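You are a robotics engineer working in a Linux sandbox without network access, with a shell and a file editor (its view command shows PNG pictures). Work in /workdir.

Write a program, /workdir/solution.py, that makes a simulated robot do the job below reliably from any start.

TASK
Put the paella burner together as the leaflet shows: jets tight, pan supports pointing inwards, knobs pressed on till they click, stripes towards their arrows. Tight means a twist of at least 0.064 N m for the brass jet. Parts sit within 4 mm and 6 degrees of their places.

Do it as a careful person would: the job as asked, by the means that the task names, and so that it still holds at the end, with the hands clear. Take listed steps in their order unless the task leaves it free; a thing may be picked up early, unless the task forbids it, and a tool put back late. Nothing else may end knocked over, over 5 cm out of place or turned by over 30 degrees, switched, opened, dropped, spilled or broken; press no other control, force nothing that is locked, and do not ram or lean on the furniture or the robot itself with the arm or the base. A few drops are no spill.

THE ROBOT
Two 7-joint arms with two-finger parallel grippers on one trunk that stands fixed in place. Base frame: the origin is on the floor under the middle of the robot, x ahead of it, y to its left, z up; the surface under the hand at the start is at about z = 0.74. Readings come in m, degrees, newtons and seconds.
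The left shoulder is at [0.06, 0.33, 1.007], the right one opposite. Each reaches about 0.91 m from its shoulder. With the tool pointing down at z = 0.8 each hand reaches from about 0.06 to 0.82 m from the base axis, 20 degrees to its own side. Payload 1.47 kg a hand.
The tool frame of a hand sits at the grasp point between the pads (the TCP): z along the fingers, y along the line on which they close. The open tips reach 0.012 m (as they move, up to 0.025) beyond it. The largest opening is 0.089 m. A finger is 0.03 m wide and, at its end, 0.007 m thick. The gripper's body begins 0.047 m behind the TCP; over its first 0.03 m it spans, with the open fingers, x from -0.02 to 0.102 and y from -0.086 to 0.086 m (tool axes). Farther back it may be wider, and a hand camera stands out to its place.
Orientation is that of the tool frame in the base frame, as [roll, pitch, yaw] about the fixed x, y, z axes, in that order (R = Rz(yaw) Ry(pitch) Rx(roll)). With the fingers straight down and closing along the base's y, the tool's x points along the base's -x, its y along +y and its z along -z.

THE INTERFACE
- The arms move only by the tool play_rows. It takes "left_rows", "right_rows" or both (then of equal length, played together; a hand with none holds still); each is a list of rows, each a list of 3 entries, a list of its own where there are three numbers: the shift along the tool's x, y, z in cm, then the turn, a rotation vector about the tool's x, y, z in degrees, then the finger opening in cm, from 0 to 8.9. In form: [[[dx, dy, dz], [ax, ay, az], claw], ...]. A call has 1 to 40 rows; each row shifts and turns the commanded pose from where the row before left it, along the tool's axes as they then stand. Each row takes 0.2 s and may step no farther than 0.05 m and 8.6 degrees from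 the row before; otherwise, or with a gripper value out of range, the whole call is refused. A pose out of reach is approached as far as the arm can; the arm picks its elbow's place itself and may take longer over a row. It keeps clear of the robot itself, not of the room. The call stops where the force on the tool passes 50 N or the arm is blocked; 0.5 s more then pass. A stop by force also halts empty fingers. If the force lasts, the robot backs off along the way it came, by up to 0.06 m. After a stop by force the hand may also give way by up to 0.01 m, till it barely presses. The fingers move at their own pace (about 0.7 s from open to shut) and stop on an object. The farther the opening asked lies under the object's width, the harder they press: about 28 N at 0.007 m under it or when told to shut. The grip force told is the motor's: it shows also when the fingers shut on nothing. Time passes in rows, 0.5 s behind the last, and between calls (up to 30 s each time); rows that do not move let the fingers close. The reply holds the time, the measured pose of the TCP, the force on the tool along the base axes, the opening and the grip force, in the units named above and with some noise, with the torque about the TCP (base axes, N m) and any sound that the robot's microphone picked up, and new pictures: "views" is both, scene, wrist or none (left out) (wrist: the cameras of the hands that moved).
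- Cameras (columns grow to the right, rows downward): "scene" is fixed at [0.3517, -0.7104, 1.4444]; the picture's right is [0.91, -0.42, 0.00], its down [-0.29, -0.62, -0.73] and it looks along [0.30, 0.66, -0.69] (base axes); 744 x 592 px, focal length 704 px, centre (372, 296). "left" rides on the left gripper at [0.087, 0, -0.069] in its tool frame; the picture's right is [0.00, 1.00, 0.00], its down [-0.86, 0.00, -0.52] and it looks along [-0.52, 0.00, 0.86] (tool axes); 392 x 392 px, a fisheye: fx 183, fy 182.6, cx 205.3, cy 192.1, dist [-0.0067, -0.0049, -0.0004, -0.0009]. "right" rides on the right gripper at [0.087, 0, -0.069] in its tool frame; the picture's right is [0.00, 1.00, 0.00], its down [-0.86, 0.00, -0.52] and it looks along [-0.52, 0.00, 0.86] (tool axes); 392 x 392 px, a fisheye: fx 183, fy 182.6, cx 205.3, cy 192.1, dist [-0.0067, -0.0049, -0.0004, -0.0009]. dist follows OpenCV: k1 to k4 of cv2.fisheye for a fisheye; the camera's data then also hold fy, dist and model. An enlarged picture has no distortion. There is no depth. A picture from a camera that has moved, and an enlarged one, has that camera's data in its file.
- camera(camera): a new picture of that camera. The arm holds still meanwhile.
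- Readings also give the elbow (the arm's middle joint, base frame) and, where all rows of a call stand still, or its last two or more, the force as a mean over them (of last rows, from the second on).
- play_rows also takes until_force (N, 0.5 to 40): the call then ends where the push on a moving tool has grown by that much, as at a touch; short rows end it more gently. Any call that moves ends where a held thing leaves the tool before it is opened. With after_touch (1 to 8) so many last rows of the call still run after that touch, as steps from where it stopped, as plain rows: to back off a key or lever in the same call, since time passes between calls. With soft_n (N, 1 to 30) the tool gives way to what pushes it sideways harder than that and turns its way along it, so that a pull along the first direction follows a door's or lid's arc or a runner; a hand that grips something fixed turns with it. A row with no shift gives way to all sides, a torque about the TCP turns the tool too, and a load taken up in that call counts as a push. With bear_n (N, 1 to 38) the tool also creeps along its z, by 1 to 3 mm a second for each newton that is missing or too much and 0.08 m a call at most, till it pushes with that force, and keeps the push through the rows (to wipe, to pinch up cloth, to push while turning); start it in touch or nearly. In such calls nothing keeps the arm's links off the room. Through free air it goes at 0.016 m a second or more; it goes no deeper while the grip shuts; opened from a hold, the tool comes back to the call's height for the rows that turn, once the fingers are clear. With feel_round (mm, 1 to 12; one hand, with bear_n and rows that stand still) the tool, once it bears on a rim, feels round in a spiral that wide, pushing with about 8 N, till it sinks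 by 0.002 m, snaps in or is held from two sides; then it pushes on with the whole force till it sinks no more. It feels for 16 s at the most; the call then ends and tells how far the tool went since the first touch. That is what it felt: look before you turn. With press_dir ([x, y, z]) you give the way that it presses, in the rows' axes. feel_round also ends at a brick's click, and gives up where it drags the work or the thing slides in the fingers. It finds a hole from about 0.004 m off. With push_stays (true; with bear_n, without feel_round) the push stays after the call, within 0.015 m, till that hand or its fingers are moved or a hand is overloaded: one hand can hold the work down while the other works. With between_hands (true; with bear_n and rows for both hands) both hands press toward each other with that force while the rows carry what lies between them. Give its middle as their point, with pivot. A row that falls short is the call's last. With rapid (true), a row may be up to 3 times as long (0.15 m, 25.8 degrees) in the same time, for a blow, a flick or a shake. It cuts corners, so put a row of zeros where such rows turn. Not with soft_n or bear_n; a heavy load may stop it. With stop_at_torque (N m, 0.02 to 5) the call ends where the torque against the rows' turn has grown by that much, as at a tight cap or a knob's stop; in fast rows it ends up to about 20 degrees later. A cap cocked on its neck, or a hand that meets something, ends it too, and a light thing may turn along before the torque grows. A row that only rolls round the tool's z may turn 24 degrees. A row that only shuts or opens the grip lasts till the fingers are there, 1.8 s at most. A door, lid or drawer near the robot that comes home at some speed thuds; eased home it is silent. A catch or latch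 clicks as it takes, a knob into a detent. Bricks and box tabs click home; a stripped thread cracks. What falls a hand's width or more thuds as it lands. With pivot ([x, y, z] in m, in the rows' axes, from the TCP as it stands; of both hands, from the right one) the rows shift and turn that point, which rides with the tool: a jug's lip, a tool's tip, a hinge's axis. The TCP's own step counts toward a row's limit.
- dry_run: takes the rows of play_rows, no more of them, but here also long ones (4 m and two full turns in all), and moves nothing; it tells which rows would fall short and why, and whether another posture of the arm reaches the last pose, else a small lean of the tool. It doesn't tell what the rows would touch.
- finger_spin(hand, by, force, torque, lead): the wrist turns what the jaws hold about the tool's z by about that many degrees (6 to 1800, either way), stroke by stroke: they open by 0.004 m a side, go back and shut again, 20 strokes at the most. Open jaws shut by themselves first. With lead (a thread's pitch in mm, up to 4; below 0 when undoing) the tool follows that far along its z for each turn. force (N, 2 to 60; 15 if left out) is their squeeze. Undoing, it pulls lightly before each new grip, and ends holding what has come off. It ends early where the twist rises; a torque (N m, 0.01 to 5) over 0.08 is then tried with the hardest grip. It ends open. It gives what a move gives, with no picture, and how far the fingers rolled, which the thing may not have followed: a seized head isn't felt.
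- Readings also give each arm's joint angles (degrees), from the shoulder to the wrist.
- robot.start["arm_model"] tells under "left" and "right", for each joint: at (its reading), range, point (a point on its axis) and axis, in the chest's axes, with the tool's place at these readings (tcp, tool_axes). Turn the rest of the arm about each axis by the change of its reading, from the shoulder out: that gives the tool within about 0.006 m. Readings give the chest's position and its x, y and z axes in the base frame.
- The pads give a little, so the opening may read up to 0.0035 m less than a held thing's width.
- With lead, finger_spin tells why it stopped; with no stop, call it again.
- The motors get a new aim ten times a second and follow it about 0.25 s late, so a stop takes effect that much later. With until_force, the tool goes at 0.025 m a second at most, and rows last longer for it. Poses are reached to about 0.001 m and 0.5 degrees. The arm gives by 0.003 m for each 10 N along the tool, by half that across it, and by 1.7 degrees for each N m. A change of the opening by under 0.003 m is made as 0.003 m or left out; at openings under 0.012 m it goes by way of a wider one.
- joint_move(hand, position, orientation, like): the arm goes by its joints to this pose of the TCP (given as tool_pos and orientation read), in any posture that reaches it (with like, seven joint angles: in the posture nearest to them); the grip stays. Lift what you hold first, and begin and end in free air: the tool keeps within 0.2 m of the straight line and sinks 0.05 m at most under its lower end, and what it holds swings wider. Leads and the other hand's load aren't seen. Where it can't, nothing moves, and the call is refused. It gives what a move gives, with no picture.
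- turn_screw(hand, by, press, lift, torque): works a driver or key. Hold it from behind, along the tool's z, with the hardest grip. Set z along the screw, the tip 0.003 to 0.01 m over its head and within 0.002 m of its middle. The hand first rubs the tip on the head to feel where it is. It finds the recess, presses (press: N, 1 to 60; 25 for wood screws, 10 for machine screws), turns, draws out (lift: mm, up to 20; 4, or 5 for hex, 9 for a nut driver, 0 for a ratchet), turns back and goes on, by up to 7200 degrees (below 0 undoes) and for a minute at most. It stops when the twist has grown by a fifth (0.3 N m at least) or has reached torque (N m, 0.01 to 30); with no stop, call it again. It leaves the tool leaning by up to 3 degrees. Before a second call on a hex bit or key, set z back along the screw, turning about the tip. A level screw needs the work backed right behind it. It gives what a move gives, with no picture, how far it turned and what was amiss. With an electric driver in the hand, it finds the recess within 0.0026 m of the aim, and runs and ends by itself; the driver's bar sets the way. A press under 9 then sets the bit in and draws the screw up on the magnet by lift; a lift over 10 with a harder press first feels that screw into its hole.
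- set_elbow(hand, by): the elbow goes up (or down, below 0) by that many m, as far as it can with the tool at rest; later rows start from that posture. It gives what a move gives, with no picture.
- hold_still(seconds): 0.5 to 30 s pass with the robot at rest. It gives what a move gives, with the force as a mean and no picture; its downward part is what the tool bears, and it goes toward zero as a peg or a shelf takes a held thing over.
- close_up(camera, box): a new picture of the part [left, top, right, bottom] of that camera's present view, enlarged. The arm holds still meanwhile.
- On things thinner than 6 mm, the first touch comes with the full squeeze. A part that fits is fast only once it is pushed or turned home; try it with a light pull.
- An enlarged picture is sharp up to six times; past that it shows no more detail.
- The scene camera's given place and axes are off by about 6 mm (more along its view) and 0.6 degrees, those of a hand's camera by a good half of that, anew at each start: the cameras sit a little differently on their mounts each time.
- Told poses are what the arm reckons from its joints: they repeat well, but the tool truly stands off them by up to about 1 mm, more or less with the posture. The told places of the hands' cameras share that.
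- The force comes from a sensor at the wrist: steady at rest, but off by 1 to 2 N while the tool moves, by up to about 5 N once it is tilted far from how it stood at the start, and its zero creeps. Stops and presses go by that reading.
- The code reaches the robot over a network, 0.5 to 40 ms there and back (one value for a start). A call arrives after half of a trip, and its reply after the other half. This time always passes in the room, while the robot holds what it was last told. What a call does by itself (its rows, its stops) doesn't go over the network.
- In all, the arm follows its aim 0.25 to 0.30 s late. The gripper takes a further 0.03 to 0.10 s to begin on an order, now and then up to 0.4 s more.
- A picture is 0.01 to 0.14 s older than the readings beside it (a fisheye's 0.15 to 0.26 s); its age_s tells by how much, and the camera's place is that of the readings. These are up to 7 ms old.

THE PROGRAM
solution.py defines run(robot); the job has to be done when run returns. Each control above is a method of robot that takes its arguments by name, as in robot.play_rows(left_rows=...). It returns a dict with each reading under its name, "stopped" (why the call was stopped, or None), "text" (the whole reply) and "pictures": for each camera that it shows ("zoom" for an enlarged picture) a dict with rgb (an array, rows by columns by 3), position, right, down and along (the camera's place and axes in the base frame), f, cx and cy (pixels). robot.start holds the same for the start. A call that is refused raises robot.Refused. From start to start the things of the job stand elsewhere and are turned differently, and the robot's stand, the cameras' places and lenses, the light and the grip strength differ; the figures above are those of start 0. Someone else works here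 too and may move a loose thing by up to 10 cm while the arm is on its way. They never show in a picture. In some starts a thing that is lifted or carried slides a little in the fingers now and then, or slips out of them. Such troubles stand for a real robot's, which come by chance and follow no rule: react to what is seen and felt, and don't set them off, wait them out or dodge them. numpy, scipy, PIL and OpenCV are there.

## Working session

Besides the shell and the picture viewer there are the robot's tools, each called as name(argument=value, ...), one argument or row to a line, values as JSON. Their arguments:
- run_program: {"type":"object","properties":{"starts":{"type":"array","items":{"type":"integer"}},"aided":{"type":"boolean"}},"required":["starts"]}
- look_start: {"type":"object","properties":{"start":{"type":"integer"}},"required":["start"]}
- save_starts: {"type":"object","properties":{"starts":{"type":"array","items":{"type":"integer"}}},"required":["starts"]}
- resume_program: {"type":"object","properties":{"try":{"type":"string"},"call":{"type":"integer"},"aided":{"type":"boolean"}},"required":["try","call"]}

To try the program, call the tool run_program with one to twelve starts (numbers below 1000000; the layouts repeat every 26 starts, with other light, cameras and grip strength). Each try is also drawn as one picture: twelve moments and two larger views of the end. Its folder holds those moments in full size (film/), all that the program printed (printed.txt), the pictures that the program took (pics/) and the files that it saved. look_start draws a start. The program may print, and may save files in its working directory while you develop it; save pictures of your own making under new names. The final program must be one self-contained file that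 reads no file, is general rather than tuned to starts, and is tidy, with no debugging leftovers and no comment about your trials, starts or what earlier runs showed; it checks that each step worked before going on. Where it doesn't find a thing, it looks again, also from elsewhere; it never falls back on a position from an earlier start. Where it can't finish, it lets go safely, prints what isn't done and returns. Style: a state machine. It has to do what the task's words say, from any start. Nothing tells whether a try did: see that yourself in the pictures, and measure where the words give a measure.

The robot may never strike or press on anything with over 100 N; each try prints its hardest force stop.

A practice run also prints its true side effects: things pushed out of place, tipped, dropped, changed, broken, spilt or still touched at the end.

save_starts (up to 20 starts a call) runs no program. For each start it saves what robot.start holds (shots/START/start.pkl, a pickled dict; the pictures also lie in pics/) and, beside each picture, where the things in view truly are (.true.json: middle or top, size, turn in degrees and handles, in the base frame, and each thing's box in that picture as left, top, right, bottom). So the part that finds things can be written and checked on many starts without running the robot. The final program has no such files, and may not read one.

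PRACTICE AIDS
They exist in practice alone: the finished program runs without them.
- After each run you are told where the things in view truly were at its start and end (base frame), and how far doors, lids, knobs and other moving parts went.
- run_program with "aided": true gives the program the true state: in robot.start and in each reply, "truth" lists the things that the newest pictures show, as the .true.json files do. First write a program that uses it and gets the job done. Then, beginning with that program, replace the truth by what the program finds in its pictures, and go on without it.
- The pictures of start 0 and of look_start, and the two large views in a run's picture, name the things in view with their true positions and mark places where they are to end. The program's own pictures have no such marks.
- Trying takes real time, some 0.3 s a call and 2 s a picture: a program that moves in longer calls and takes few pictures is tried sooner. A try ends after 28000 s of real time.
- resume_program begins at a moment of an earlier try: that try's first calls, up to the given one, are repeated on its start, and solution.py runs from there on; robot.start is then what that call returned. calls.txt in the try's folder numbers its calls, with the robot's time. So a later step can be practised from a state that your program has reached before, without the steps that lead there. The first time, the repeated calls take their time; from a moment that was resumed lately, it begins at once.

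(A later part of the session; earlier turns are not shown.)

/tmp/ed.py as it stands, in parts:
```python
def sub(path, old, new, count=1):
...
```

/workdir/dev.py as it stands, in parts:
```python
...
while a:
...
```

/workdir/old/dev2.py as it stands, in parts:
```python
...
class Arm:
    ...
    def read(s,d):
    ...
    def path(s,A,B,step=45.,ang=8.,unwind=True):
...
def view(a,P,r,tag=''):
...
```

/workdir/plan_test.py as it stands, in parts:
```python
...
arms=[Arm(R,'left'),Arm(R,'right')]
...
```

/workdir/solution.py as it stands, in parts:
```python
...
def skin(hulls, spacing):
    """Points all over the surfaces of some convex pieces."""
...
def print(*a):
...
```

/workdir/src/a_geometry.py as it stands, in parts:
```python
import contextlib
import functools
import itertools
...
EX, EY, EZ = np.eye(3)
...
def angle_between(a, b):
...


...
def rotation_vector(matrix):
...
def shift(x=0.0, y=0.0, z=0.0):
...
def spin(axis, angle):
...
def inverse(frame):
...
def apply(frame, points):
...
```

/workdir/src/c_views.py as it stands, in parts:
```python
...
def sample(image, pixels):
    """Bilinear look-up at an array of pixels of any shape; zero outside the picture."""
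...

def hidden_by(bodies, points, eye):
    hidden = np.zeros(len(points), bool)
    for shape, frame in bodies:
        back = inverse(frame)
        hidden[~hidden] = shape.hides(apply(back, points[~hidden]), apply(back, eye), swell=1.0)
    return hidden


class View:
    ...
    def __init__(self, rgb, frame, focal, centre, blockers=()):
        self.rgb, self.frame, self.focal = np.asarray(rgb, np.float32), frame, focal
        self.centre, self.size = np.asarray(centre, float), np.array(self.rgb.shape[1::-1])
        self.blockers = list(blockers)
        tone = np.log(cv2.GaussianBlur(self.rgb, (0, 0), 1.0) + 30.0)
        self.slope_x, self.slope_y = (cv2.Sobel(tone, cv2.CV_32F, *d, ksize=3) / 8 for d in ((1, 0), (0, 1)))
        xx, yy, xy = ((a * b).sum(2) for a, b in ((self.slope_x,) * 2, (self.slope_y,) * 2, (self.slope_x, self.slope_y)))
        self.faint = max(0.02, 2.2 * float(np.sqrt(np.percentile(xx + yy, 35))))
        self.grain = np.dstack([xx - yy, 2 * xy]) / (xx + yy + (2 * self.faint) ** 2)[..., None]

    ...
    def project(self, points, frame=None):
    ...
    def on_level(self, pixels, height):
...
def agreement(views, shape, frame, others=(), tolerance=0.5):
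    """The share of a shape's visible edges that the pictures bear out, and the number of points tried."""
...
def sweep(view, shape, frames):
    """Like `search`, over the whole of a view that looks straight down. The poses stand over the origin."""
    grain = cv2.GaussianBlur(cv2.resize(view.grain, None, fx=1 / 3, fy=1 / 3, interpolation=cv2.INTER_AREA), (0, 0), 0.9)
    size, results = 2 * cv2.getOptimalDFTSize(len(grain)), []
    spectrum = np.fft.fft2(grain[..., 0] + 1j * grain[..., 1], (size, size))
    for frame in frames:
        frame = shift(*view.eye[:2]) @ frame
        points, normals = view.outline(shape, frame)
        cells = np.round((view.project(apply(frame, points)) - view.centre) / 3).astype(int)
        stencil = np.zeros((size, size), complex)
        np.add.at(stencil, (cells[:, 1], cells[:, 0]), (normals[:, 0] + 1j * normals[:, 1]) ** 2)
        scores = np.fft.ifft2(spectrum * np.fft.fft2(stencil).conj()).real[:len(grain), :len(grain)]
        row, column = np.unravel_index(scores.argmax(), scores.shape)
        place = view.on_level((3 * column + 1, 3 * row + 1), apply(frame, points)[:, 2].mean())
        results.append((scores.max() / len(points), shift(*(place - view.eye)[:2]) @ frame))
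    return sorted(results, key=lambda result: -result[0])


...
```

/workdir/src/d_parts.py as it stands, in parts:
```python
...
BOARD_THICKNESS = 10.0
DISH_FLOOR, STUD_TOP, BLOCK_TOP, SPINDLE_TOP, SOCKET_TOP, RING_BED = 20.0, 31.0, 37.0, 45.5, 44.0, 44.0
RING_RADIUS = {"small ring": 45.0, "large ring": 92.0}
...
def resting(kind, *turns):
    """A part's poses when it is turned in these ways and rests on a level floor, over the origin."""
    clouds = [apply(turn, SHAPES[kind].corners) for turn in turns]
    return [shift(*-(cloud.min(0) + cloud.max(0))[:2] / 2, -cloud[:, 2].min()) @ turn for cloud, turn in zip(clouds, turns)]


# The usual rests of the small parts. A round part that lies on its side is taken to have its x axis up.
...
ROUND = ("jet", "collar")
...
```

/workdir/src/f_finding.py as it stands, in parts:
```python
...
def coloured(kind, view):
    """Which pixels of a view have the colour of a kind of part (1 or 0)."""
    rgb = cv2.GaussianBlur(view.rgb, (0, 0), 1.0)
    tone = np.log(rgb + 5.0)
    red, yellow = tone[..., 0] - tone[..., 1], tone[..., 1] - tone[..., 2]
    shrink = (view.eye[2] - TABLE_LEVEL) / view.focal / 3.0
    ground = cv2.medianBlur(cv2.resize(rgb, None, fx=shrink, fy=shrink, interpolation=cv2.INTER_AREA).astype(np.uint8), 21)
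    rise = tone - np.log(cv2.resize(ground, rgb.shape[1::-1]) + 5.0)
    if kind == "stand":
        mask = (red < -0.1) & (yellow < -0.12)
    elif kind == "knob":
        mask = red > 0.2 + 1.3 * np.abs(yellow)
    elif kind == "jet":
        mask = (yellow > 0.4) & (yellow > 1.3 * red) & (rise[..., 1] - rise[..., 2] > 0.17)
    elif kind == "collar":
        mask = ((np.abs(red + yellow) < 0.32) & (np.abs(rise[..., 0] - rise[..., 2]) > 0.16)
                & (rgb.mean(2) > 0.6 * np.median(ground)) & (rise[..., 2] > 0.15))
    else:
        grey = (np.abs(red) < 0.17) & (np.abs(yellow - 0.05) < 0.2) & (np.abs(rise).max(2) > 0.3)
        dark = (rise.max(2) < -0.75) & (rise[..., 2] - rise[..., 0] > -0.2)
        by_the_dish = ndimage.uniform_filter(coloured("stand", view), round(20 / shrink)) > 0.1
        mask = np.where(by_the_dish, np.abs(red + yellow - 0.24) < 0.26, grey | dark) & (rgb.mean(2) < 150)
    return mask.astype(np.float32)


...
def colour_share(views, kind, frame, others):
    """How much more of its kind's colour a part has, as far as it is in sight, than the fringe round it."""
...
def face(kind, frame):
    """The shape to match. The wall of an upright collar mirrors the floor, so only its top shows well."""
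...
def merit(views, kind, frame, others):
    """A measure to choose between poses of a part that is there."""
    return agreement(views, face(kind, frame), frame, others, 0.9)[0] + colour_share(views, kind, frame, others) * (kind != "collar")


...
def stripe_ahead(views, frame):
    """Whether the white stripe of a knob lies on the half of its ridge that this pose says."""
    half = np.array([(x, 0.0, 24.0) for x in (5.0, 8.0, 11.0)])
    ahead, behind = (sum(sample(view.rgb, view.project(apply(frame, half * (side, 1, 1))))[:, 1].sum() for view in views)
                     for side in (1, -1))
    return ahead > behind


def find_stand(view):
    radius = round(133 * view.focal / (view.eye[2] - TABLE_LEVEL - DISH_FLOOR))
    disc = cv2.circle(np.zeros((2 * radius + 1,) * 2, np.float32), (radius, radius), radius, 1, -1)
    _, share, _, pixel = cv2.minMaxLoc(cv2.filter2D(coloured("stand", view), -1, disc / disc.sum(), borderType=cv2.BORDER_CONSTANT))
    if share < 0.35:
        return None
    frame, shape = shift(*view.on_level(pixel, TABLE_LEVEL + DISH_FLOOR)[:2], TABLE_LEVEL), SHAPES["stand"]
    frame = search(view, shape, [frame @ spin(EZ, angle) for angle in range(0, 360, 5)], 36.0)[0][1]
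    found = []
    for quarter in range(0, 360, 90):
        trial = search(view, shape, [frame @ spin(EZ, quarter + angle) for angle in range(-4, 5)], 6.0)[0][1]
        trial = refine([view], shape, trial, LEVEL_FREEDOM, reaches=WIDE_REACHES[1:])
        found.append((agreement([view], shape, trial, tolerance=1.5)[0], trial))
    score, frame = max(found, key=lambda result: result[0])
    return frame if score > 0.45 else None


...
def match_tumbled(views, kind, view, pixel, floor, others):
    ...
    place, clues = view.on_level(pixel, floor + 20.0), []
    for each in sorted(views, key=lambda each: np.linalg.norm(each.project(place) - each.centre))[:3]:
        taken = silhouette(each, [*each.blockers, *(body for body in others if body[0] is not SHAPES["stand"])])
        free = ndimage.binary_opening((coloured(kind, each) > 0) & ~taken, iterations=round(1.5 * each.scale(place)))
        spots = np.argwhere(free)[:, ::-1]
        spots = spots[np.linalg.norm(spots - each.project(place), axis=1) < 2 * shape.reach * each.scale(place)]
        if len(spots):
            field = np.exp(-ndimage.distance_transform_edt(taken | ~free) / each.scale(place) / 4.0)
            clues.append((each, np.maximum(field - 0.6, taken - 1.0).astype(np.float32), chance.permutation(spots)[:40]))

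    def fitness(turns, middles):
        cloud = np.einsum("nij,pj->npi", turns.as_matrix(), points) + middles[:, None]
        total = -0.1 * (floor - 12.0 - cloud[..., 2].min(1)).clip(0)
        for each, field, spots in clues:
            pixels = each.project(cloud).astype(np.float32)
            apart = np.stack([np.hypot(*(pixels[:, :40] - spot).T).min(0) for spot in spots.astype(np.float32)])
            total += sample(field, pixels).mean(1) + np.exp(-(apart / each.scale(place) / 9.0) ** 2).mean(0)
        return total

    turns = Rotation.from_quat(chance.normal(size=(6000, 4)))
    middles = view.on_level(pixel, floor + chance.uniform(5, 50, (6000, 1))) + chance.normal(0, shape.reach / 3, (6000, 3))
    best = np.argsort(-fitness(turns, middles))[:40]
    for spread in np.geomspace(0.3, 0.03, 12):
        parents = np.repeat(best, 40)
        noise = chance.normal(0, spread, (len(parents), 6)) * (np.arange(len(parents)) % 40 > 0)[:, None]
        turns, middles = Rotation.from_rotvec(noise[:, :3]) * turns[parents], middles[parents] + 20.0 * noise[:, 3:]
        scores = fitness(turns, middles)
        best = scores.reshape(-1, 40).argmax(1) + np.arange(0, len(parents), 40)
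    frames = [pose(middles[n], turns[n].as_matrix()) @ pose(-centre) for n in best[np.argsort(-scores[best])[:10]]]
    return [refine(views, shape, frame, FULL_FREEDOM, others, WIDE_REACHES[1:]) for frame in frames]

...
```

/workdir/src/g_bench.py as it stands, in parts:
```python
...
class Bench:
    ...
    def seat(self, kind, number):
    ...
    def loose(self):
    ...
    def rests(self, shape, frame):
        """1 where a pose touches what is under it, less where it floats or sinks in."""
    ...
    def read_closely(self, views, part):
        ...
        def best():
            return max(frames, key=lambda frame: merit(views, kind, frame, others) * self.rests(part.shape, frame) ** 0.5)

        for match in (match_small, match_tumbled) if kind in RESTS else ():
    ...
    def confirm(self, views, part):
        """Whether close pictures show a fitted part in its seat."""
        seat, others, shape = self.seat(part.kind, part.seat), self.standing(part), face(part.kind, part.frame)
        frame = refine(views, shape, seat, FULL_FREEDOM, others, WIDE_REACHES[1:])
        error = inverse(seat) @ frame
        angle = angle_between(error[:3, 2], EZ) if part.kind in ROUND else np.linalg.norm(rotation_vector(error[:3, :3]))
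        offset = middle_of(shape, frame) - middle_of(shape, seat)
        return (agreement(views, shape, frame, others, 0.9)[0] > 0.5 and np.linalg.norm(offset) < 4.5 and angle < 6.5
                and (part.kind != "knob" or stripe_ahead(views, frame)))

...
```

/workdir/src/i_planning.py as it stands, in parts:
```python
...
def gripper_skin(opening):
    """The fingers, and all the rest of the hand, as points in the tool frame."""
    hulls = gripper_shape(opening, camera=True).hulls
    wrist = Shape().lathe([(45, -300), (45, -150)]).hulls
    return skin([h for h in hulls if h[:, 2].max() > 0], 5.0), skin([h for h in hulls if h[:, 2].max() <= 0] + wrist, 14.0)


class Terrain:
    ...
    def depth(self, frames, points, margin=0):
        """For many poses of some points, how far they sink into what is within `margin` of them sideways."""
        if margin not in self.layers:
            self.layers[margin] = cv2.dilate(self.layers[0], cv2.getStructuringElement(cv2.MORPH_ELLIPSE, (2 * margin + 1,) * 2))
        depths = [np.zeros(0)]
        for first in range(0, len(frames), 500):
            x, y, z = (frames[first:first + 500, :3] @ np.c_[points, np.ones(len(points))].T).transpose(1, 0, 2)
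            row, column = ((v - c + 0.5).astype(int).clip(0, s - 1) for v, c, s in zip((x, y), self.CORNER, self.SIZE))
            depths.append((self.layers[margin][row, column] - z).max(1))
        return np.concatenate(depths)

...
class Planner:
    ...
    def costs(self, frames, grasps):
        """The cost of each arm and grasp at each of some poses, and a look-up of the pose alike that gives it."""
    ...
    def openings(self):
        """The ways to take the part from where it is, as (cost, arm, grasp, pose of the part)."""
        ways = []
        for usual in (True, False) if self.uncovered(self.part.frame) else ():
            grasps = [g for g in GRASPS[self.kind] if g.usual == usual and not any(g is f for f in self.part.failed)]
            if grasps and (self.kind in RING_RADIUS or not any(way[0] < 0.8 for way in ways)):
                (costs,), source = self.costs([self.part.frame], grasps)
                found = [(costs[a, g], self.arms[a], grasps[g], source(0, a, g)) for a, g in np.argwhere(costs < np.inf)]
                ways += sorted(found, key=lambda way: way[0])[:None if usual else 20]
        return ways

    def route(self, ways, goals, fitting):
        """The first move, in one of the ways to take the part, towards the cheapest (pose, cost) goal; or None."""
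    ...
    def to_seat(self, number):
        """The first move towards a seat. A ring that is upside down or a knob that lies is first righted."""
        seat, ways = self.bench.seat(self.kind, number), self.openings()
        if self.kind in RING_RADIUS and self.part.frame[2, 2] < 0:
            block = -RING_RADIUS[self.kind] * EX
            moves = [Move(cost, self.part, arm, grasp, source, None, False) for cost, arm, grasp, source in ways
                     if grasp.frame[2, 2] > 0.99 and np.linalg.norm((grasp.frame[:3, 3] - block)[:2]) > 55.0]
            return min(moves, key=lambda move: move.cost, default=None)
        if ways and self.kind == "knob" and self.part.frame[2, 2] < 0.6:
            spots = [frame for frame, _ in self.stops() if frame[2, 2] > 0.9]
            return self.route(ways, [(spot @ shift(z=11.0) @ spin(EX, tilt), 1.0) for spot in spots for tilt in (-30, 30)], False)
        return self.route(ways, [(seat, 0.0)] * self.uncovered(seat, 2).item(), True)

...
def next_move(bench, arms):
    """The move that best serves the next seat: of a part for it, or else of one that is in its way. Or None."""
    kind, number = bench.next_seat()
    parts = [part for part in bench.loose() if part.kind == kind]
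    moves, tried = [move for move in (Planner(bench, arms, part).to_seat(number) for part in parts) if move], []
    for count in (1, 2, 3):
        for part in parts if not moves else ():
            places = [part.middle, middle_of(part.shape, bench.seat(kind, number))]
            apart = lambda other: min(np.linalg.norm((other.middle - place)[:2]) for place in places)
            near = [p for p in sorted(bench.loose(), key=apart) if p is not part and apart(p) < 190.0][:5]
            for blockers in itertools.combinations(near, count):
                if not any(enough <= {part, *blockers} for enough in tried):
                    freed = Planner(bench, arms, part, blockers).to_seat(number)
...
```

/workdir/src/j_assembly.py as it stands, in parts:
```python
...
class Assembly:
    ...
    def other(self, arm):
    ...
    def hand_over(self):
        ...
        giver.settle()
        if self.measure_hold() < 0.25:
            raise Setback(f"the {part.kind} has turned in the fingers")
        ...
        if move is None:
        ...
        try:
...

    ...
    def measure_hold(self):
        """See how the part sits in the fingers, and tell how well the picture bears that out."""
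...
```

```bash
cd /workdir && grep -n "hand_over" runs/029_start44/log.txt; awk '/hand_over/{c++} c>=2' runs/029_start44/log.txt | head -34 | cut -c1-190; ls runs/029_start44 runs/029_start44/pics | head -40; cat src/z_rec.py
```

```text
13:= hand_over
41:= hand_over
= hand_over
 #44 836s l play7  [593.1 655.2 885.8] q [-47 37 20 81 -10 66 10] w19.2 f [-0.1 -0.5 -2.6] 
 #45 845s l play40  [542.  0.4 1090.6] q [-55 82 98 123 6 21 -175] w19.2 f [-0.2 -0.4 -2.8] 
 HOLD d [0.3 0.3 -0.] r [-0.8 -0.9 -0.4] agree [0.56, 163.0] nominal: [541.7 -18.9 999.3] t90 h0 TRUTH d[-0.7 -4.1 -0.3] t87 y-102.0
 #48 852s r play25  [449.9 -107.5 999.8] q [16 8 -21 137 87 96 -144] w33.3 f [-0.6 -0.3 1.] 
 #50 856s r play17 until=3.0 [448.6 -37.6 999.8] q [22 7 -15 137 96 89 -144] w33.3 f [-0.7 0. 0.7] 
 #51 857s r play1  [448.5 -37.8 999.6] q [22 7 -15 137 96 88 -144] w23.9 f [-0.5 -0.4 0.8] 
 #52 858s l play1  [542.  0.6 1090.9] q [-55 82 98 122 6 22 -175] w28.9 f [-0.1 -0.5 0.] 
 #53 860s l play8  [541.7 80.2 1091.1] q [-65 94 100 124 -16 33 -159] w28.9 f [-0.1 -0.2 0.] 
 #54 868s l play36  [390.1 400.2 1006.6] q [-147 35 144 136 -21 75 8] w28.3 f [-0.3 -0.4 0.4] 
 #55 872s l join0  [389.8 399.4 1007.] q [-12 -27 0 136 0 71 -12] w28.9 f [-0.1 -0.7 0.4] 
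 #56 877s r play15  [629.9 77.8 882.9] q [44 59 -22 43 19 81 -60] w23.9 f [-0.7 -0.8 0.] 
 #57 878s r play4 until=3.0 [630.6 78.5 875.8] q [44 59 -22 45 19 79 -61] w23.9 f [-0.6 -0.6 0.] 
 STAND [0. -1.1 -0.] agree [0.77, 238.0]
 HOLD d [0.5 0.1 -0.9] r [-0.3 -0.4 -0.4] agree [0.33, 169.0] nominal: [723.9 77.1 857.2] t0 h-0 TRUTH d[-0.9 1.9 4.8] t4 y-90.0
 #61 882s r play12 until=6.0 [630.2 77.3 829.] q [45 60 -21 51 19 72 -62] w23.9 f [-0.5 -0.4 0.1] 
 #62 887s r play20 until=6.0 [631.8 78.1 807.8] q [45 60 -20 54 20 68 -62] w23.9 f [-1.6 -1.1 3.4] 
 #63 888s r play2  [631.8 78.3 807.5] q [45 61 -20 53 19 69 -62] w23.9 f [1.2 0.6 6.9] 
 #64 889s r play3  [631.5 78.2 807.5] q [45 61 -20 52 19 69 -62] w23.9 f [0.4 -0.4 4.2] 
 #65 890s r play3  [631.5 78.2 807.5] q [45 61 -20 52 19 70 -61] w23.9 f [-0.9 -0.6 3.9] 
 #66 891s r play3  [631.3 77.9 807.5] q [45 61 -20 52 19 70 -61] w23.9 f [-0.3 -0.1 2.3] 
 #67 893s r play1  [629.8 77.5 805.1] q [45 62 -20 51 19 70 -61] w32.8 f [-0.6 -0.7 0.1] 
 LEVEL [-0.9 -0.4 -7.9]
 #68 895s r play7  [630.2 77.1 879.8] q [43 59 -19 43 17 80 -60] w32.8 f [-0.6 -0.6 0.] 
 #69 898s r play14  [679.9 52.4 995.5] q [54 39 -34 72 27 52 -13] w32.8 f [-0.4 -0.5 -0.1] 
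 #72 903s r play16  [663.1 1.2 976.7] q [68 37 -53 87 42 49 73] w32.8 f [-0.2 -0.3 -0.1] 
 SEATED True large ring [723.7 76.7 793.] t0 h-0 TRUTH d[0.3 0.3 -0.] t0 y-91.0
 #75 914s r play12  [717.4 -311.7 933.6] q [28 50 -50 62 37 82 63] w32.8 f [-0.5 -0.5 0.1] 
 #78 920s r play23  [723.2 -297.8 933.6] q [18 45 -26 61 18 78 -88] w32.8 f [-0.3 -0.8 -0.1] 
 STUDY support [721. -288.1 788.3] t0 h-89 TRUTH d[-1. 0.1 -0.3] t1 y-90.0 moved [-0.3 -0.2 -0.] like 0.99
== 921s PICK support right g3 cost 1.6 fits False -> [623.8 -22.8 798.] t0 h45
 #81 933s r play24  [719.3 -306.5 881.9] q [32 54 -53 68 42 76 72] w17.7 f [-0.4 -0.5 -0.1] 
 #82 935s r play9 until=3.0 [720. -306.4 847.6] q [32 56 -51 70 43 72 71] w17.7 f [-0.4 -0.5 0.] 
 #83 936s r play2  [719.5 -307.8 847.9] q [32 56 -51 70 43 72 71] w17.7 f [-0.5 -0.4 0.] 
runs/029_start44:
calls.pkl
calls.txt
film
film.png
log.txt
pics
printed.txt
solution.py
states.pkl
views.pkl

runs/029_start44/pics:
322_zoom.json
322_zoom.png
325_zoom.json
325_zoom.png
328_zoom.json
328_zoom.png
341_zoom.json
341_zoom.png
357_zoom.json
357_zoom.png
360_zoom.json
360_zoom.png
372_zoom.json
372_zoom.png
385_zoom.json
385_zoom.png
386_zoom.json
386_zoom.png
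397_zoom.json
397_zoom.png
400_zoom.json
400_zoom.png
403_zoom.json
403_zoom.png
407_zoom.json
407_zoom.png
418_zoom.json

import pickle,builtins,time as _time,traceback
np.set_printoptions(precision=1,suppress=True,linewidth=250)
_f=open('log.txt','w');_v=open('views.pkl','wb')
def log(*a): builtins.print(*[str(x).replace('  ',' ').replace('  ',' ').replace('[ ','[').replace(' ]',']') for x in a],file=_f,flush=True)
def print(*a):
    import sys as _y
    e=_y.exc_info()[1]
    if e is not None and not isinstance(e,Setback): log(traceback.format_exc())
    log('PRINT',*a)
    if _A.setbacks<4 or 'Setback' not in a[0]: builtins.print(*a)
def _pack(d):
    d=dict(d)
    if d.get('pictures'): d['pictures']={k:{**p,'rgb':cv2.imencode('.png',np.asarray(p['rgb']))[1]} for k,p in d['pictures'].items()}
    return d
class Recorder:
    def __init__(s,robot):
        s._r=robot;s.start=robot.start;s.Refused=robot.Refused;s._o=open('calls.pkl','wb');pickle.dump(('start',{},_pack(robot.start)),s._o);s.n=0;s.truth=[];s.t=0
    def __getattr__(s,name):
        def call(**k):
            try: d=getattr(s._r,name)(**k)
            except s._r.Refused as e:
                pickle.dump((name,k,str(e)),s._o);log('REFUSED',name,e);raise
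            s.n+=1;pickle.dump((name,k,_pack(d)),s._o);s._o.flush();s.t=d.get('time',s.t)
            if name=='close_up': s.truth=d.get('truth') or []
            side=k.get('hand') or ('left' if 'left_rows' in k else 'right' if 'right_rows' in k else None)
            if side and side+'_tool_pos' in d:
                ex=' | '.join(l for l in d['text'].split('\n') if not l.startswith(('time','left_','right_','chest','left joints','right joints')))
                ex=ex.replace("the commanded pose now lies on the row's line, as far along as the tool got",'').replace('the force on the tool changed by as much as was asked','TOUCH')
                log(f"  #{s.n} {d['time']:.0f}s {side[0]} {name[:4]}{len(k.get(side+'_rows',[]))}",' '.join(f'{a[:5]}={b}' for a,b in k.items() if 'rows' not in a and a not in('hand','press_dir','like','position','orientation')),
                    (1000*np.array(d[side+'_tool_pos'])).round(1),'q',np.round(d[side+'_joint angles']).astype(int),f"w{1000*d[side+'_width']:.1f} f",np.array(d[side+'_ft_force']),ex)
            return d
        return call
_KIND={'brass jet':'jet','air collar':'collar','gas knob':'knob','pan support':'support','small burner ring':'small ring','large burner ring':'large ring'}
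def _mid(kind,f): return apply(f,{'jet':[0,0,17],'collar':[0,0,12],'knob':[0,0,12],'support':[-24,0,38]}.get(kind,[0,0,9]))
def _err(kind,f):
    if f is None: return 'None'
    o=f"{_mid(kind,f)} t{angle_between(f[:3,2],EZ):.0f} h{heading(f[:3,2] if lying(kind,f) else f[:3,0]):.0f}"
    T=[t for t in _R.truth if _KIND.get(t['name'])==kind]
    if T:
        t=min(T,key=lambda t:np.linalg.norm(np.array(t['centre'])*1000-_mid(kind,f)))
        o+=f" TRUTH d{np.array(t['centre'])*1000-_mid(kind,f)} t{t.get('tilt')} y{t.get('yaw')}"
    return o
def _hook(cls,name,after):
    f=getattr(cls,name)
    def g(self,*a,**k):
        r=f(self,*a,**k);after(self,r,*a,**k);return r
    setattr(cls,name,g)
def _bodies(B): return [(next((k for k,v in SHAPES.items() if v is s),'holders' if s is HOLDER_BLOCKS else s.corners if len(s.hulls)==1 else 'gripper'),f) for s,f in B]
def _dump(tag,views,**k):
    b=_A.bench
    pickle.dump(dict(tag=tag,n=_R.n,views=[dict(rgb=cv2.imencode('.png',v.rgb.round().astype(np.uint8))[1],frame=v.frame,focal=v.focal,centre=v.centre,blockers=_bodies(v.blockers),width=getattr(v,'_w',89)) for v in views],truth=_R.truth,
        stand=b.stand,boards=b.boards,leaflet=b.leaflet and b.leaflet.corners,parts=[(p.kind,p.frame,p.seat) for p in b.parts],mistaken=b.mistaken,**k),_v);_v.flush()
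_seen=[]
def _saw(arm,v,*a,**k): v._w=arm.width;_seen.append(v);del _seen[:-8]
_hook(Arm,'look',_saw)
def _rc(b,r,views,part):
    sc,f=r
    log(' STUDY',part.kind,_err(part.kind,f),'moved',(_mid(part.kind,f)-_mid(part.kind,part.frame)),'like',round(sc,2));_dump('study',views,part=b.parts.index(part),result=f)
_hook(Bench,'read_closely',_rc)
def _rp(b,r,views): log(' PARTS',' '.join(p.kind[:2]+(str(p.middle.round().astype(int)) if p.frame is not None else '?') for p in b.parts if p.seat is None));_dump('parts',views)
_hook(Bench,'read_parts',_rp)
def _ms(A,f):
    log(' STAND',apply(inverse(A.bench.stand)@f,apply(inverse(A.bench.stand),A.move.target[:3,3]))-apply(inverse(A.bench.stand),A.move.target[:3,3]),'agree',np.round(agreement(_seen[-1:],SHAPES['stand'],f,A.bench.standing(A.move.part)[1:]),2).tolist());_dump('stand',_seen[-1:],result=f)
_hook(Assembly,'measure_stand',_ms)
def _mh(A,r):
    m=A.move;h=m.arm.load[0][1];p=inverse(m.grasp.frame);c=middle_of(m.part.shape,np.eye(4))
    log(' HOLD d',apply(h,c)-apply(p,c),'r',rotation_vector(h[:3,:3]@p[:3,:3].T),'agree',np.round(agreement(_seen[-1:],m.part.shape,m.arm.tool@h),2).tolist(),'nominal:',_err(m.part.kind,m.arm.tool@p));_dump('hold',_seen[-1:],kind=m.part.kind,tool=m.arm.tool,prior=p,result=h)
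_hook(Assembly,'measure_hold',_mh)
def _cf(b,r,views,part): log(' SEATED',r,part.kind,_err(part.kind,part.frame));_dump('inspect',views,part=b.parts.index(part))
_hook(Bench,'confirm',_cf)
def _state(name):
    f=getattr(Assembly,name)
    def g(A):
        m=A.move
        if name=='pick': log(f"== {_R.t:.0f}s PICK {m.part.kind} {m.arm.side} g{[g is m.grasp for g in GRASPS[m.part.kind]].index(True)} cost {m.cost:.1f} fits {m.fits} -> {_err(m.part.kind,m.target).split(' TRUTH')[0]}")
        elif name not in('choose','study','carry','place','inspect'): log(f'= {name}')
        r=f(A)
        if name in('place','press'): log(' LEVEL',(m.arm.tool@inverse(m.grasp.frame)-A.goal)[:3,3])
        if name=='calibrate': log(' CAL',A.bench.stand[:3,3],round(heading(A.bench.stand[:3,0]),1),A.arms[1].bias)
        return r
    setattr(Assembly,name,g)
for _n in 'locate_stand calibrate survey search pick hand_over place press tighten inspect recover final_check finish'.split(): _state(_n)
_s=open('states.pkl','wb')
def _snap(A):
    b=A.bench
    pickle.dump(dict(n=_R.n,arms=[(a.mount,a.bias,a.opening,a.lens['rgb'].shape) for a in A.arms],lens=[{k:v for k,v in a.lens.items() if k!='rgb'} for a in A.arms],stand=b.stand,boards=b.boards,leaflet=b.leaflet and b.leaflet.corners,
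        parts=[(p.frame,p.seat,p.sure,[a.side for a in p.studied_by]) for p in b.parts],start={k:v for k,v in _R.start.items() if k not in('pictures','truth','text','arm_model')}),_s);_s.flush()
_choose=Assembly.choose
def _ch(A): _snap(A);return _choose(A)
Assembly.choose=_ch
_RESUME=None
_DROPS=None
def _resumed(R):
    import base64
    d=pickle.loads(base64.b64decode(_RESUME));now=R.start
    R.start={**d['start'],'pictures':{s:{**l,'rgb':np.zeros(a[3],np.uint8)} for s,l,a in zip(('left','right'),d['lens'],d['arms'])}}
    A=Assembly(R);b=A.bench;A.stand_known=True
    for a,(m,bi,o,_) in zip(A.arms,d['arms']): a.mount,a.bias,a.opening,a.reply=m,bi,o,now
    b.stand,b.boards,b.leaflet=d['stand'],d['boards'],None if d['leaflet'] is None else Shape().hull(d['leaflet'])
    for p,(f,seat,sure,st) in zip(b.parts,d['parts']): p.frame,p.seat,p.sure,p.studied_by=f,seat,sure,[a for a in A.arms if a.side in st]
    A.locate_stand=A.choose
    return A
_play=Arm.play
def _dropping(arm,poses,**o):
    m=_A.move
    if _DROPS and arm.load and not o and len(poses)>9 and m.source is not None and np.linalg.norm((poses[-1]-poses[0])[:2,3])>120 and _left.get(m.part.kind,0)>0 and _rng.random()<0.6:
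        _left[m.part.kind]-=1;k=int(_rng.integers(2,min(len(poses)-4,36)));ps=poses[:k+2];log('FORCED DROP',m.part.kind,ps[k][:3,3])
        steps=[inverse(a)@b for a,b in zip([arm.tool,*ps],ps)]
        rows=[[(s[:3,3]/10).tolist(),rotation_vector(s[:3,:3]).tolist(),0.0 if i<k-1 else min(8.8,arm.width/10+1.2)] for i,s in enumerate(steps)]
        arm.reply=arm.robot.play_rows(**{arm.side+'_rows':rows});return _play(arm,[arm.tool])
    return _play(arm,poses,**o)
Arm.play=_dropping
def run(robot):
    global _R,_A,_rng,_left
    _R=Recorder(robot);_A=_resumed(_R) if _RESUME else Assembly(_R);t0=_time.time()
    _left=dict(_DROPS or {});_rng=np.random.default_rng(int(abs(robot.start['left_tool_pos'][0]*1e5+robot.start['right_tool_pos'][1]*1e6)))
    try: _A.run()
    except Exception: log(traceback.format_exc());builtins.print(traceback.format_exc()[-300:])
    log(f'END {_R.t:.0f}s sim, {_time.time()-t0:.0f}s real, cpu {_time.process_time():.0f}, calls {_R.n}')
```

```bash
cd /workdir && for f in runs/02*/log.txt; do grep -A5 "= hand_over" $f | grep HOLD | sed "s|^|$f|" | cut -c1-200; done; echo; awk 'length>120{print FILENAME":"FNR": "length}' src/[a-y]_*.py; cat /tmp/ed.py; cat sum.sh
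```

```text
runs/023_start18/log.txt HOLD d [0.6 -0.1 0.6] r [0.3 -1.6 -0.1] agree [0.43, 173.0] nominal: [446.8 -18.6 982.7] t90 h180 TRUTH d[1.2 -3.4 0.3] t89 y-179.0
runs/024_start18/log.txt HOLD d [0.7 -0.3 0.6] r [0.9 0.4 -0.1] agree [0.75, 174.0] nominal: [538.5 -20.4 1069.2] t90 h-180 TRUTH d[1.5 -0.6 -0.2] t91 y0.0
runs/028_start44/log.txt HOLD d [-0.3 0.1 -0.2] r [-0.1 0.3 0.2] agree [0.12, 168.0] nominal: [539.3 -18.9 1071.5] t90 h180 TRUTH d[-2.3 -93.1 -93.5] t179 y-45.0
runs/028_start44/log.txt HOLD d [-0. 0.1 -0.8] r [-0.3 0.6 0.1] agree [0.1, 170.0] nominal: [539.6 -19.1 1071.4] t90 h-180 TRUTH d[0.4 -92.9 -91.4] t180 y-45.0
runs/029_start44/log.txt HOLD d [0.2 0.1 -0.4] r [-0.2 0.2 -0.] agree [0.27, 176.0] nominal: [539.1 -19.1 999.] t90 h0 TRUTH d[-6.1 -40.9 11.] t61 y-160.0
runs/029_start44/log.txt HOLD d [0.3 0.3 -0.] r [-0.8 -0.9 -0.4] agree [0.56, 163.0] nominal: [541.7 -18.9 999.3] t90 h0 TRUTH d[-0.7 -4.1 -0.3] t87 y-102.0

src/c_views.py:32: 122
src/c_views.py:152: 121
src/d_parts.py:99: 124
src/f_finding.py:21: 123
src/f_finding.py:79: 133
src/f_finding.py:94: 121
src/f_finding.py:102: 132
src/f_finding.py:223: 121
src/f_finding.py:235: 123
src/g_bench.py:207: 122
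src/g_bench.py:225: 121
src/i_planning.py:12: 123
src/i_planning.py:40: 129
src/i_planning.py:135: 121
src/i_planning.py:175: 130
def sub(path, old, new, count=1):
    path='/workdir/src/'+path
    s=open(path).read(); assert old in s, (path, old[:70]); open(path,'w').write(s.replace(old,new,count))
def between(path, start, end, new):
    path='/workdir/src/'+path
    s=open(path).read(); a=s.index(start); b=s.index(end,a) if end else len(s); open(path,'w').write(s[:a]+new+s[b:])
#!/bin/bash
# sum.sh RUNPREFIX: one line a start
for d in runs/$1*; do echo "${d#runs/} picks $(grep -c '^== ' $d/log.txt) surveys $(grep -c '^= survey' $d/log.txt) searches $(grep -c '^= search' $d/log.txt) $(grep '^END' $d/log.txt | cut -c5-) | $(grep '^PRINT' $d/log.txt | sed 's/PRINT //; s/Setback: the //' | cut -c1-60 | uniq -c | sed -E 's/^ +//' | head -8 | tr '\n' ' ')"; done
```

```bash
cd /workdir && cp -r src old/src_029 && cat > /tmp/t1.py <<'EOF'
import sys; sys.path.insert(0,'/tmp')
from ed import *
sub('a_geometry.py','import contextlib\n','''"""Puts the paella burner together: jets, air collars, burner rings, pan supports and knobs, in the leaflet's order.

The hand cameras find the parts by matching their shapes to edges and colours. A planner chooses the arm and the
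grasp, and sets a part down on the way where it has to be stood up or passed on. The state machine, `Assembly`, is
at the end of the file.
"""
import contextlib
''')
sub('c_views.py','''        xx, yy, xy = ((a * b).sum(2) for a, b in ((self.slope_x,) * 2, (self.slope_y,) * 2, (self.slope_x, self.slope_y)))
''','''        xx, yy, xy = (self.slope_x ** 2).sum(2), (self.slope_y ** 2).sum(2), (self.slope_x * self.slope_y).sum(2)
''')
sub('c_views.py','''    grain = cv2.GaussianBlur(cv2.resize(view.grain, None, fx=1 / 3, fy=1 / 3, interpolation=cv2.INTER_AREA), (0, 0), 0.9)
''','''    grain = cv2.GaussianBlur(shrunk(view.grain, 1 / 3), (0, 0), 0.9)
''')
sub('c_views.py','''def hidden_by(''','''def shrunk(image, factor):
    return cv2.resize(image, None, fx=factor, fy=factor, interpolation=cv2.INTER_AREA)


def hidden_by(''')
sub('d_parts.py','''    return [shift(*-(cloud.min(0) + cloud.max(0))[:2] / 2, -cloud[:, 2].min()) @ turn for cloud, turn in zip(clouds, turns)]
''','''    return [shift(*-(cloud.min(0) + cloud.max(0))[:2] / 2, -cloud[:, 2].min()) @ turn
            for cloud, turn in zip(clouds, turns)]
''')
sub('f_finding.py','''cv2.medianBlur(cv2.resize(rgb, None, fx=shrink, fy=shrink, interpolation=cv2.INTER_AREA).astype(np.uint8), 21)''','''cv2.medianBlur(shrunk(rgb, shrink).astype(np.uint8), 21)''')
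sub('f_finding.py','''    return agreement(views, face(kind, frame), frame, others, 0.9)[0] + colour_share(views, kind, frame, others) * (kind != "collar")
''','''    edges = agreement(views, face(kind, frame), frame, others, 0.9)[0]
    return edges if kind == "collar" else edges + colour_share(views, kind, frame, others)
''')
sub('f_finding.py','''    half = np.array([(x, 0.0, 24.0) for x in (5.0, 8.0, 11.0)])
    ahead, behind = (sum(sample(view.rgb, view.project(apply(frame, half * (side, 1, 1))))[:, 1].sum() for view in views)
                     for side in (1, -1))
''','''    halves = [apply(frame, [(side * x, 0.0, 24.0) for x in (5.0, 8.0, 11.0)]) for side in (1, -1)]
    ahead, behind = (sum(sample(view.rgb, view.project(half))[:, 1].sum() for view in views) for half in halves)
''')
sub('f_finding.py','''    _, share, _, pixel = cv2.minMaxLoc(cv2.filter2D(coloured("stand", view), -1, disc / disc.sum(), borderType=cv2.BORDER_CONSTANT))
''','''    shares = cv2.filter2D(coloured("stand", view), -1, disc / disc.sum(), borderType=cv2.BORDER_CONSTANT)
    _, share, _, pixel = cv2.minMaxLoc(shares)
''')
sub('f_finding.py','''            clues.append((each, np.maximum(field - 0.6, taken - 1.0).astype(np.float32), chance.permutation(spots)[:40]))
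''','''            field = np.maximum(field - 0.6, taken - 1.0).astype(np.float32)
            clues.append((each, field, chance.permutation(spots)[:40]))
''')
sub('f_finding.py','''    middles = view.on_level(pixel, floor + chance.uniform(5, 50, (6000, 1))) + chance.normal(0, shape.reach / 3, (6000, 3))
''','''    middles = view.on_level(pixel, floor + chance.uniform(5, 50, (6000, 1)))
    middles += chance.normal(0, shape.reach / 3, middles.shape)
''')
sub('g_bench.py','''            return max(frames, key=lambda frame: merit(views, kind, frame, others) * self.rests(part.shape, frame) ** 0.5)
''','''            return max(frames, key=lambda each: merit(views, kind, each, others) * self.rests(part.shape, each) ** 0.5)
''')
sub('g_bench.py','''        error = inverse(seat) @ frame
        angle = angle_between(error[:3, 2], EZ) if part.kind in ROUND else np.linalg.norm(rotation_vector(error[:3, :3]))
''','''        turn = seat[:3, :3].T @ frame[:3, :3]
        angle = angle_between(turn[:, 2], EZ) if part.kind in ROUND else np.linalg.norm(rotation_vector(turn))
''')
sub('i_planning.py','''    return skin([h for h in hulls if h[:, 2].max() > 0], 5.0), skin([h for h in hulls if h[:, 2].max() <= 0] + wrist, 14.0)
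''','''    fingers, body = [h for h in hulls if h[:, 2].max() > 0], [h for h in hulls if h[:, 2].max() <= 0]
    return skin(fingers, 5.0), skin(body + wrist, 14.0)
''')
sub('i_planning.py','''            self.layers[margin] = cv2.dilate(self.layers[0], cv2.getStructuringElement(cv2.MORPH_ELLIPSE, (2 * margin + 1,) * 2))
''','''            disc = cv2.getStructuringElement(cv2.MORPH_ELLIPSE, (2 * margin + 1,) * 2)
            self.layers[margin] = cv2.dilate(self.layers[0], disc)
''')
sub('i_planning.py','''                found = [(costs[a, g], self.arms[a], grasps[g], source(0, a, g)) for a, g in np.argwhere(costs < np.inf)]
''','''                possible = np.argwhere(costs < np.inf)
                found = [(costs[a, g], self.arms[a], grasps[g], source(0, a, g)) for a, g in possible]
''')
sub('i_planning.py','''            return self.route(ways, [(spot @ shift(z=11.0) @ spin(EX, tilt), 1.0) for spot in spots for tilt in (-30, 30)], False)
''','''            goals = [(spot @ shift(z=11.0) @ spin(EX, tilt), 1.0) for spot in spots for tilt in (-30, 30)]
            return self.route(ways, goals, False)
''')
sub('i_planning.py','''            apart = lambda other: min(np.linalg.norm((other.middle - place)[:2]) for place in places)
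            near = [p for p in sorted(bench.loose(), key=apart) if p is not part and apart(p) < 190.0][:5]
''','''            apart = {p: min(np.linalg.norm((p.middle - place)[:2]) for place in places) for p in bench.loose()}
            near = [p for p in sorted(apart, key=apart.get) if p is not part and apart[p] < 190.0][:5]
''')
sub('j_assembly.py','self.measure_hold() < 0.25','self.measure_hold() < 0.35')
EOF
python /tmp/t1.py && ./build.sh final && awk 'length>120{print FILENAME":"FNR": "length}' solution.py; wc solution.py
python - <<'EOF'
import re,collections
s=open('/workdir/solution.py').read()
names=set(re.findall(r'^\s*def (\w+)',s,re.M))|set(re.findall(r'^class (\w+)',s,re.M))|set(re.findall(r'\b([A-Z][A-Z_]{2,})\b',s))|set(re.findall(r'self\.(\w+)',s))
print([n for n in names if len(re.findall(r'\b'+n+r'\b',s))<2])
EOF
python -m pycodestyle --max-line-length=120 solution.py 2>&1 | head; python dev.py; timeout 500 python plan_test.py 3 2>&1 | tail -5
```

```text
  2086  13009 107375 solution.py
['INTER_AREA', 'MORPH_ELLIPSE', 'BORDER_CONSTANT', 'SOCKET_TOP', 'INTER_LINEAR']
python3.13: No module named pycodestyle
3 jeL4 jeL0!0.0 jeR13 jeL4 jeL0!0.0 coL2!0.1 coL2!0.4 smL7!0.1 laL7!0.6 suL4!0.3 suR15!0.3 suL24!0.7 suR10!0.0 knR2!0.0 knR2!0.1 n15 17s/3
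```

```bash
cd /workdir && python - <<'EOF'
import sys; sys.path.insert(0,'/tmp')
from ed import *
sub('d_parts.py','DISH_FLOOR, STUD_TOP, BLOCK_TOP, SPINDLE_TOP, SOCKET_TOP, RING_BED = 20.0, 31.0, 37.0, 45.5, 44.0, 44.0','DISH_FLOOR, STUD_TOP, BLOCK_TOP, SPINDLE_TOP, RING_BED = 20.0, 31.0, 37.0, 45.5, 44.0')
EOF
python dev.py
```

```text
(no output)
```

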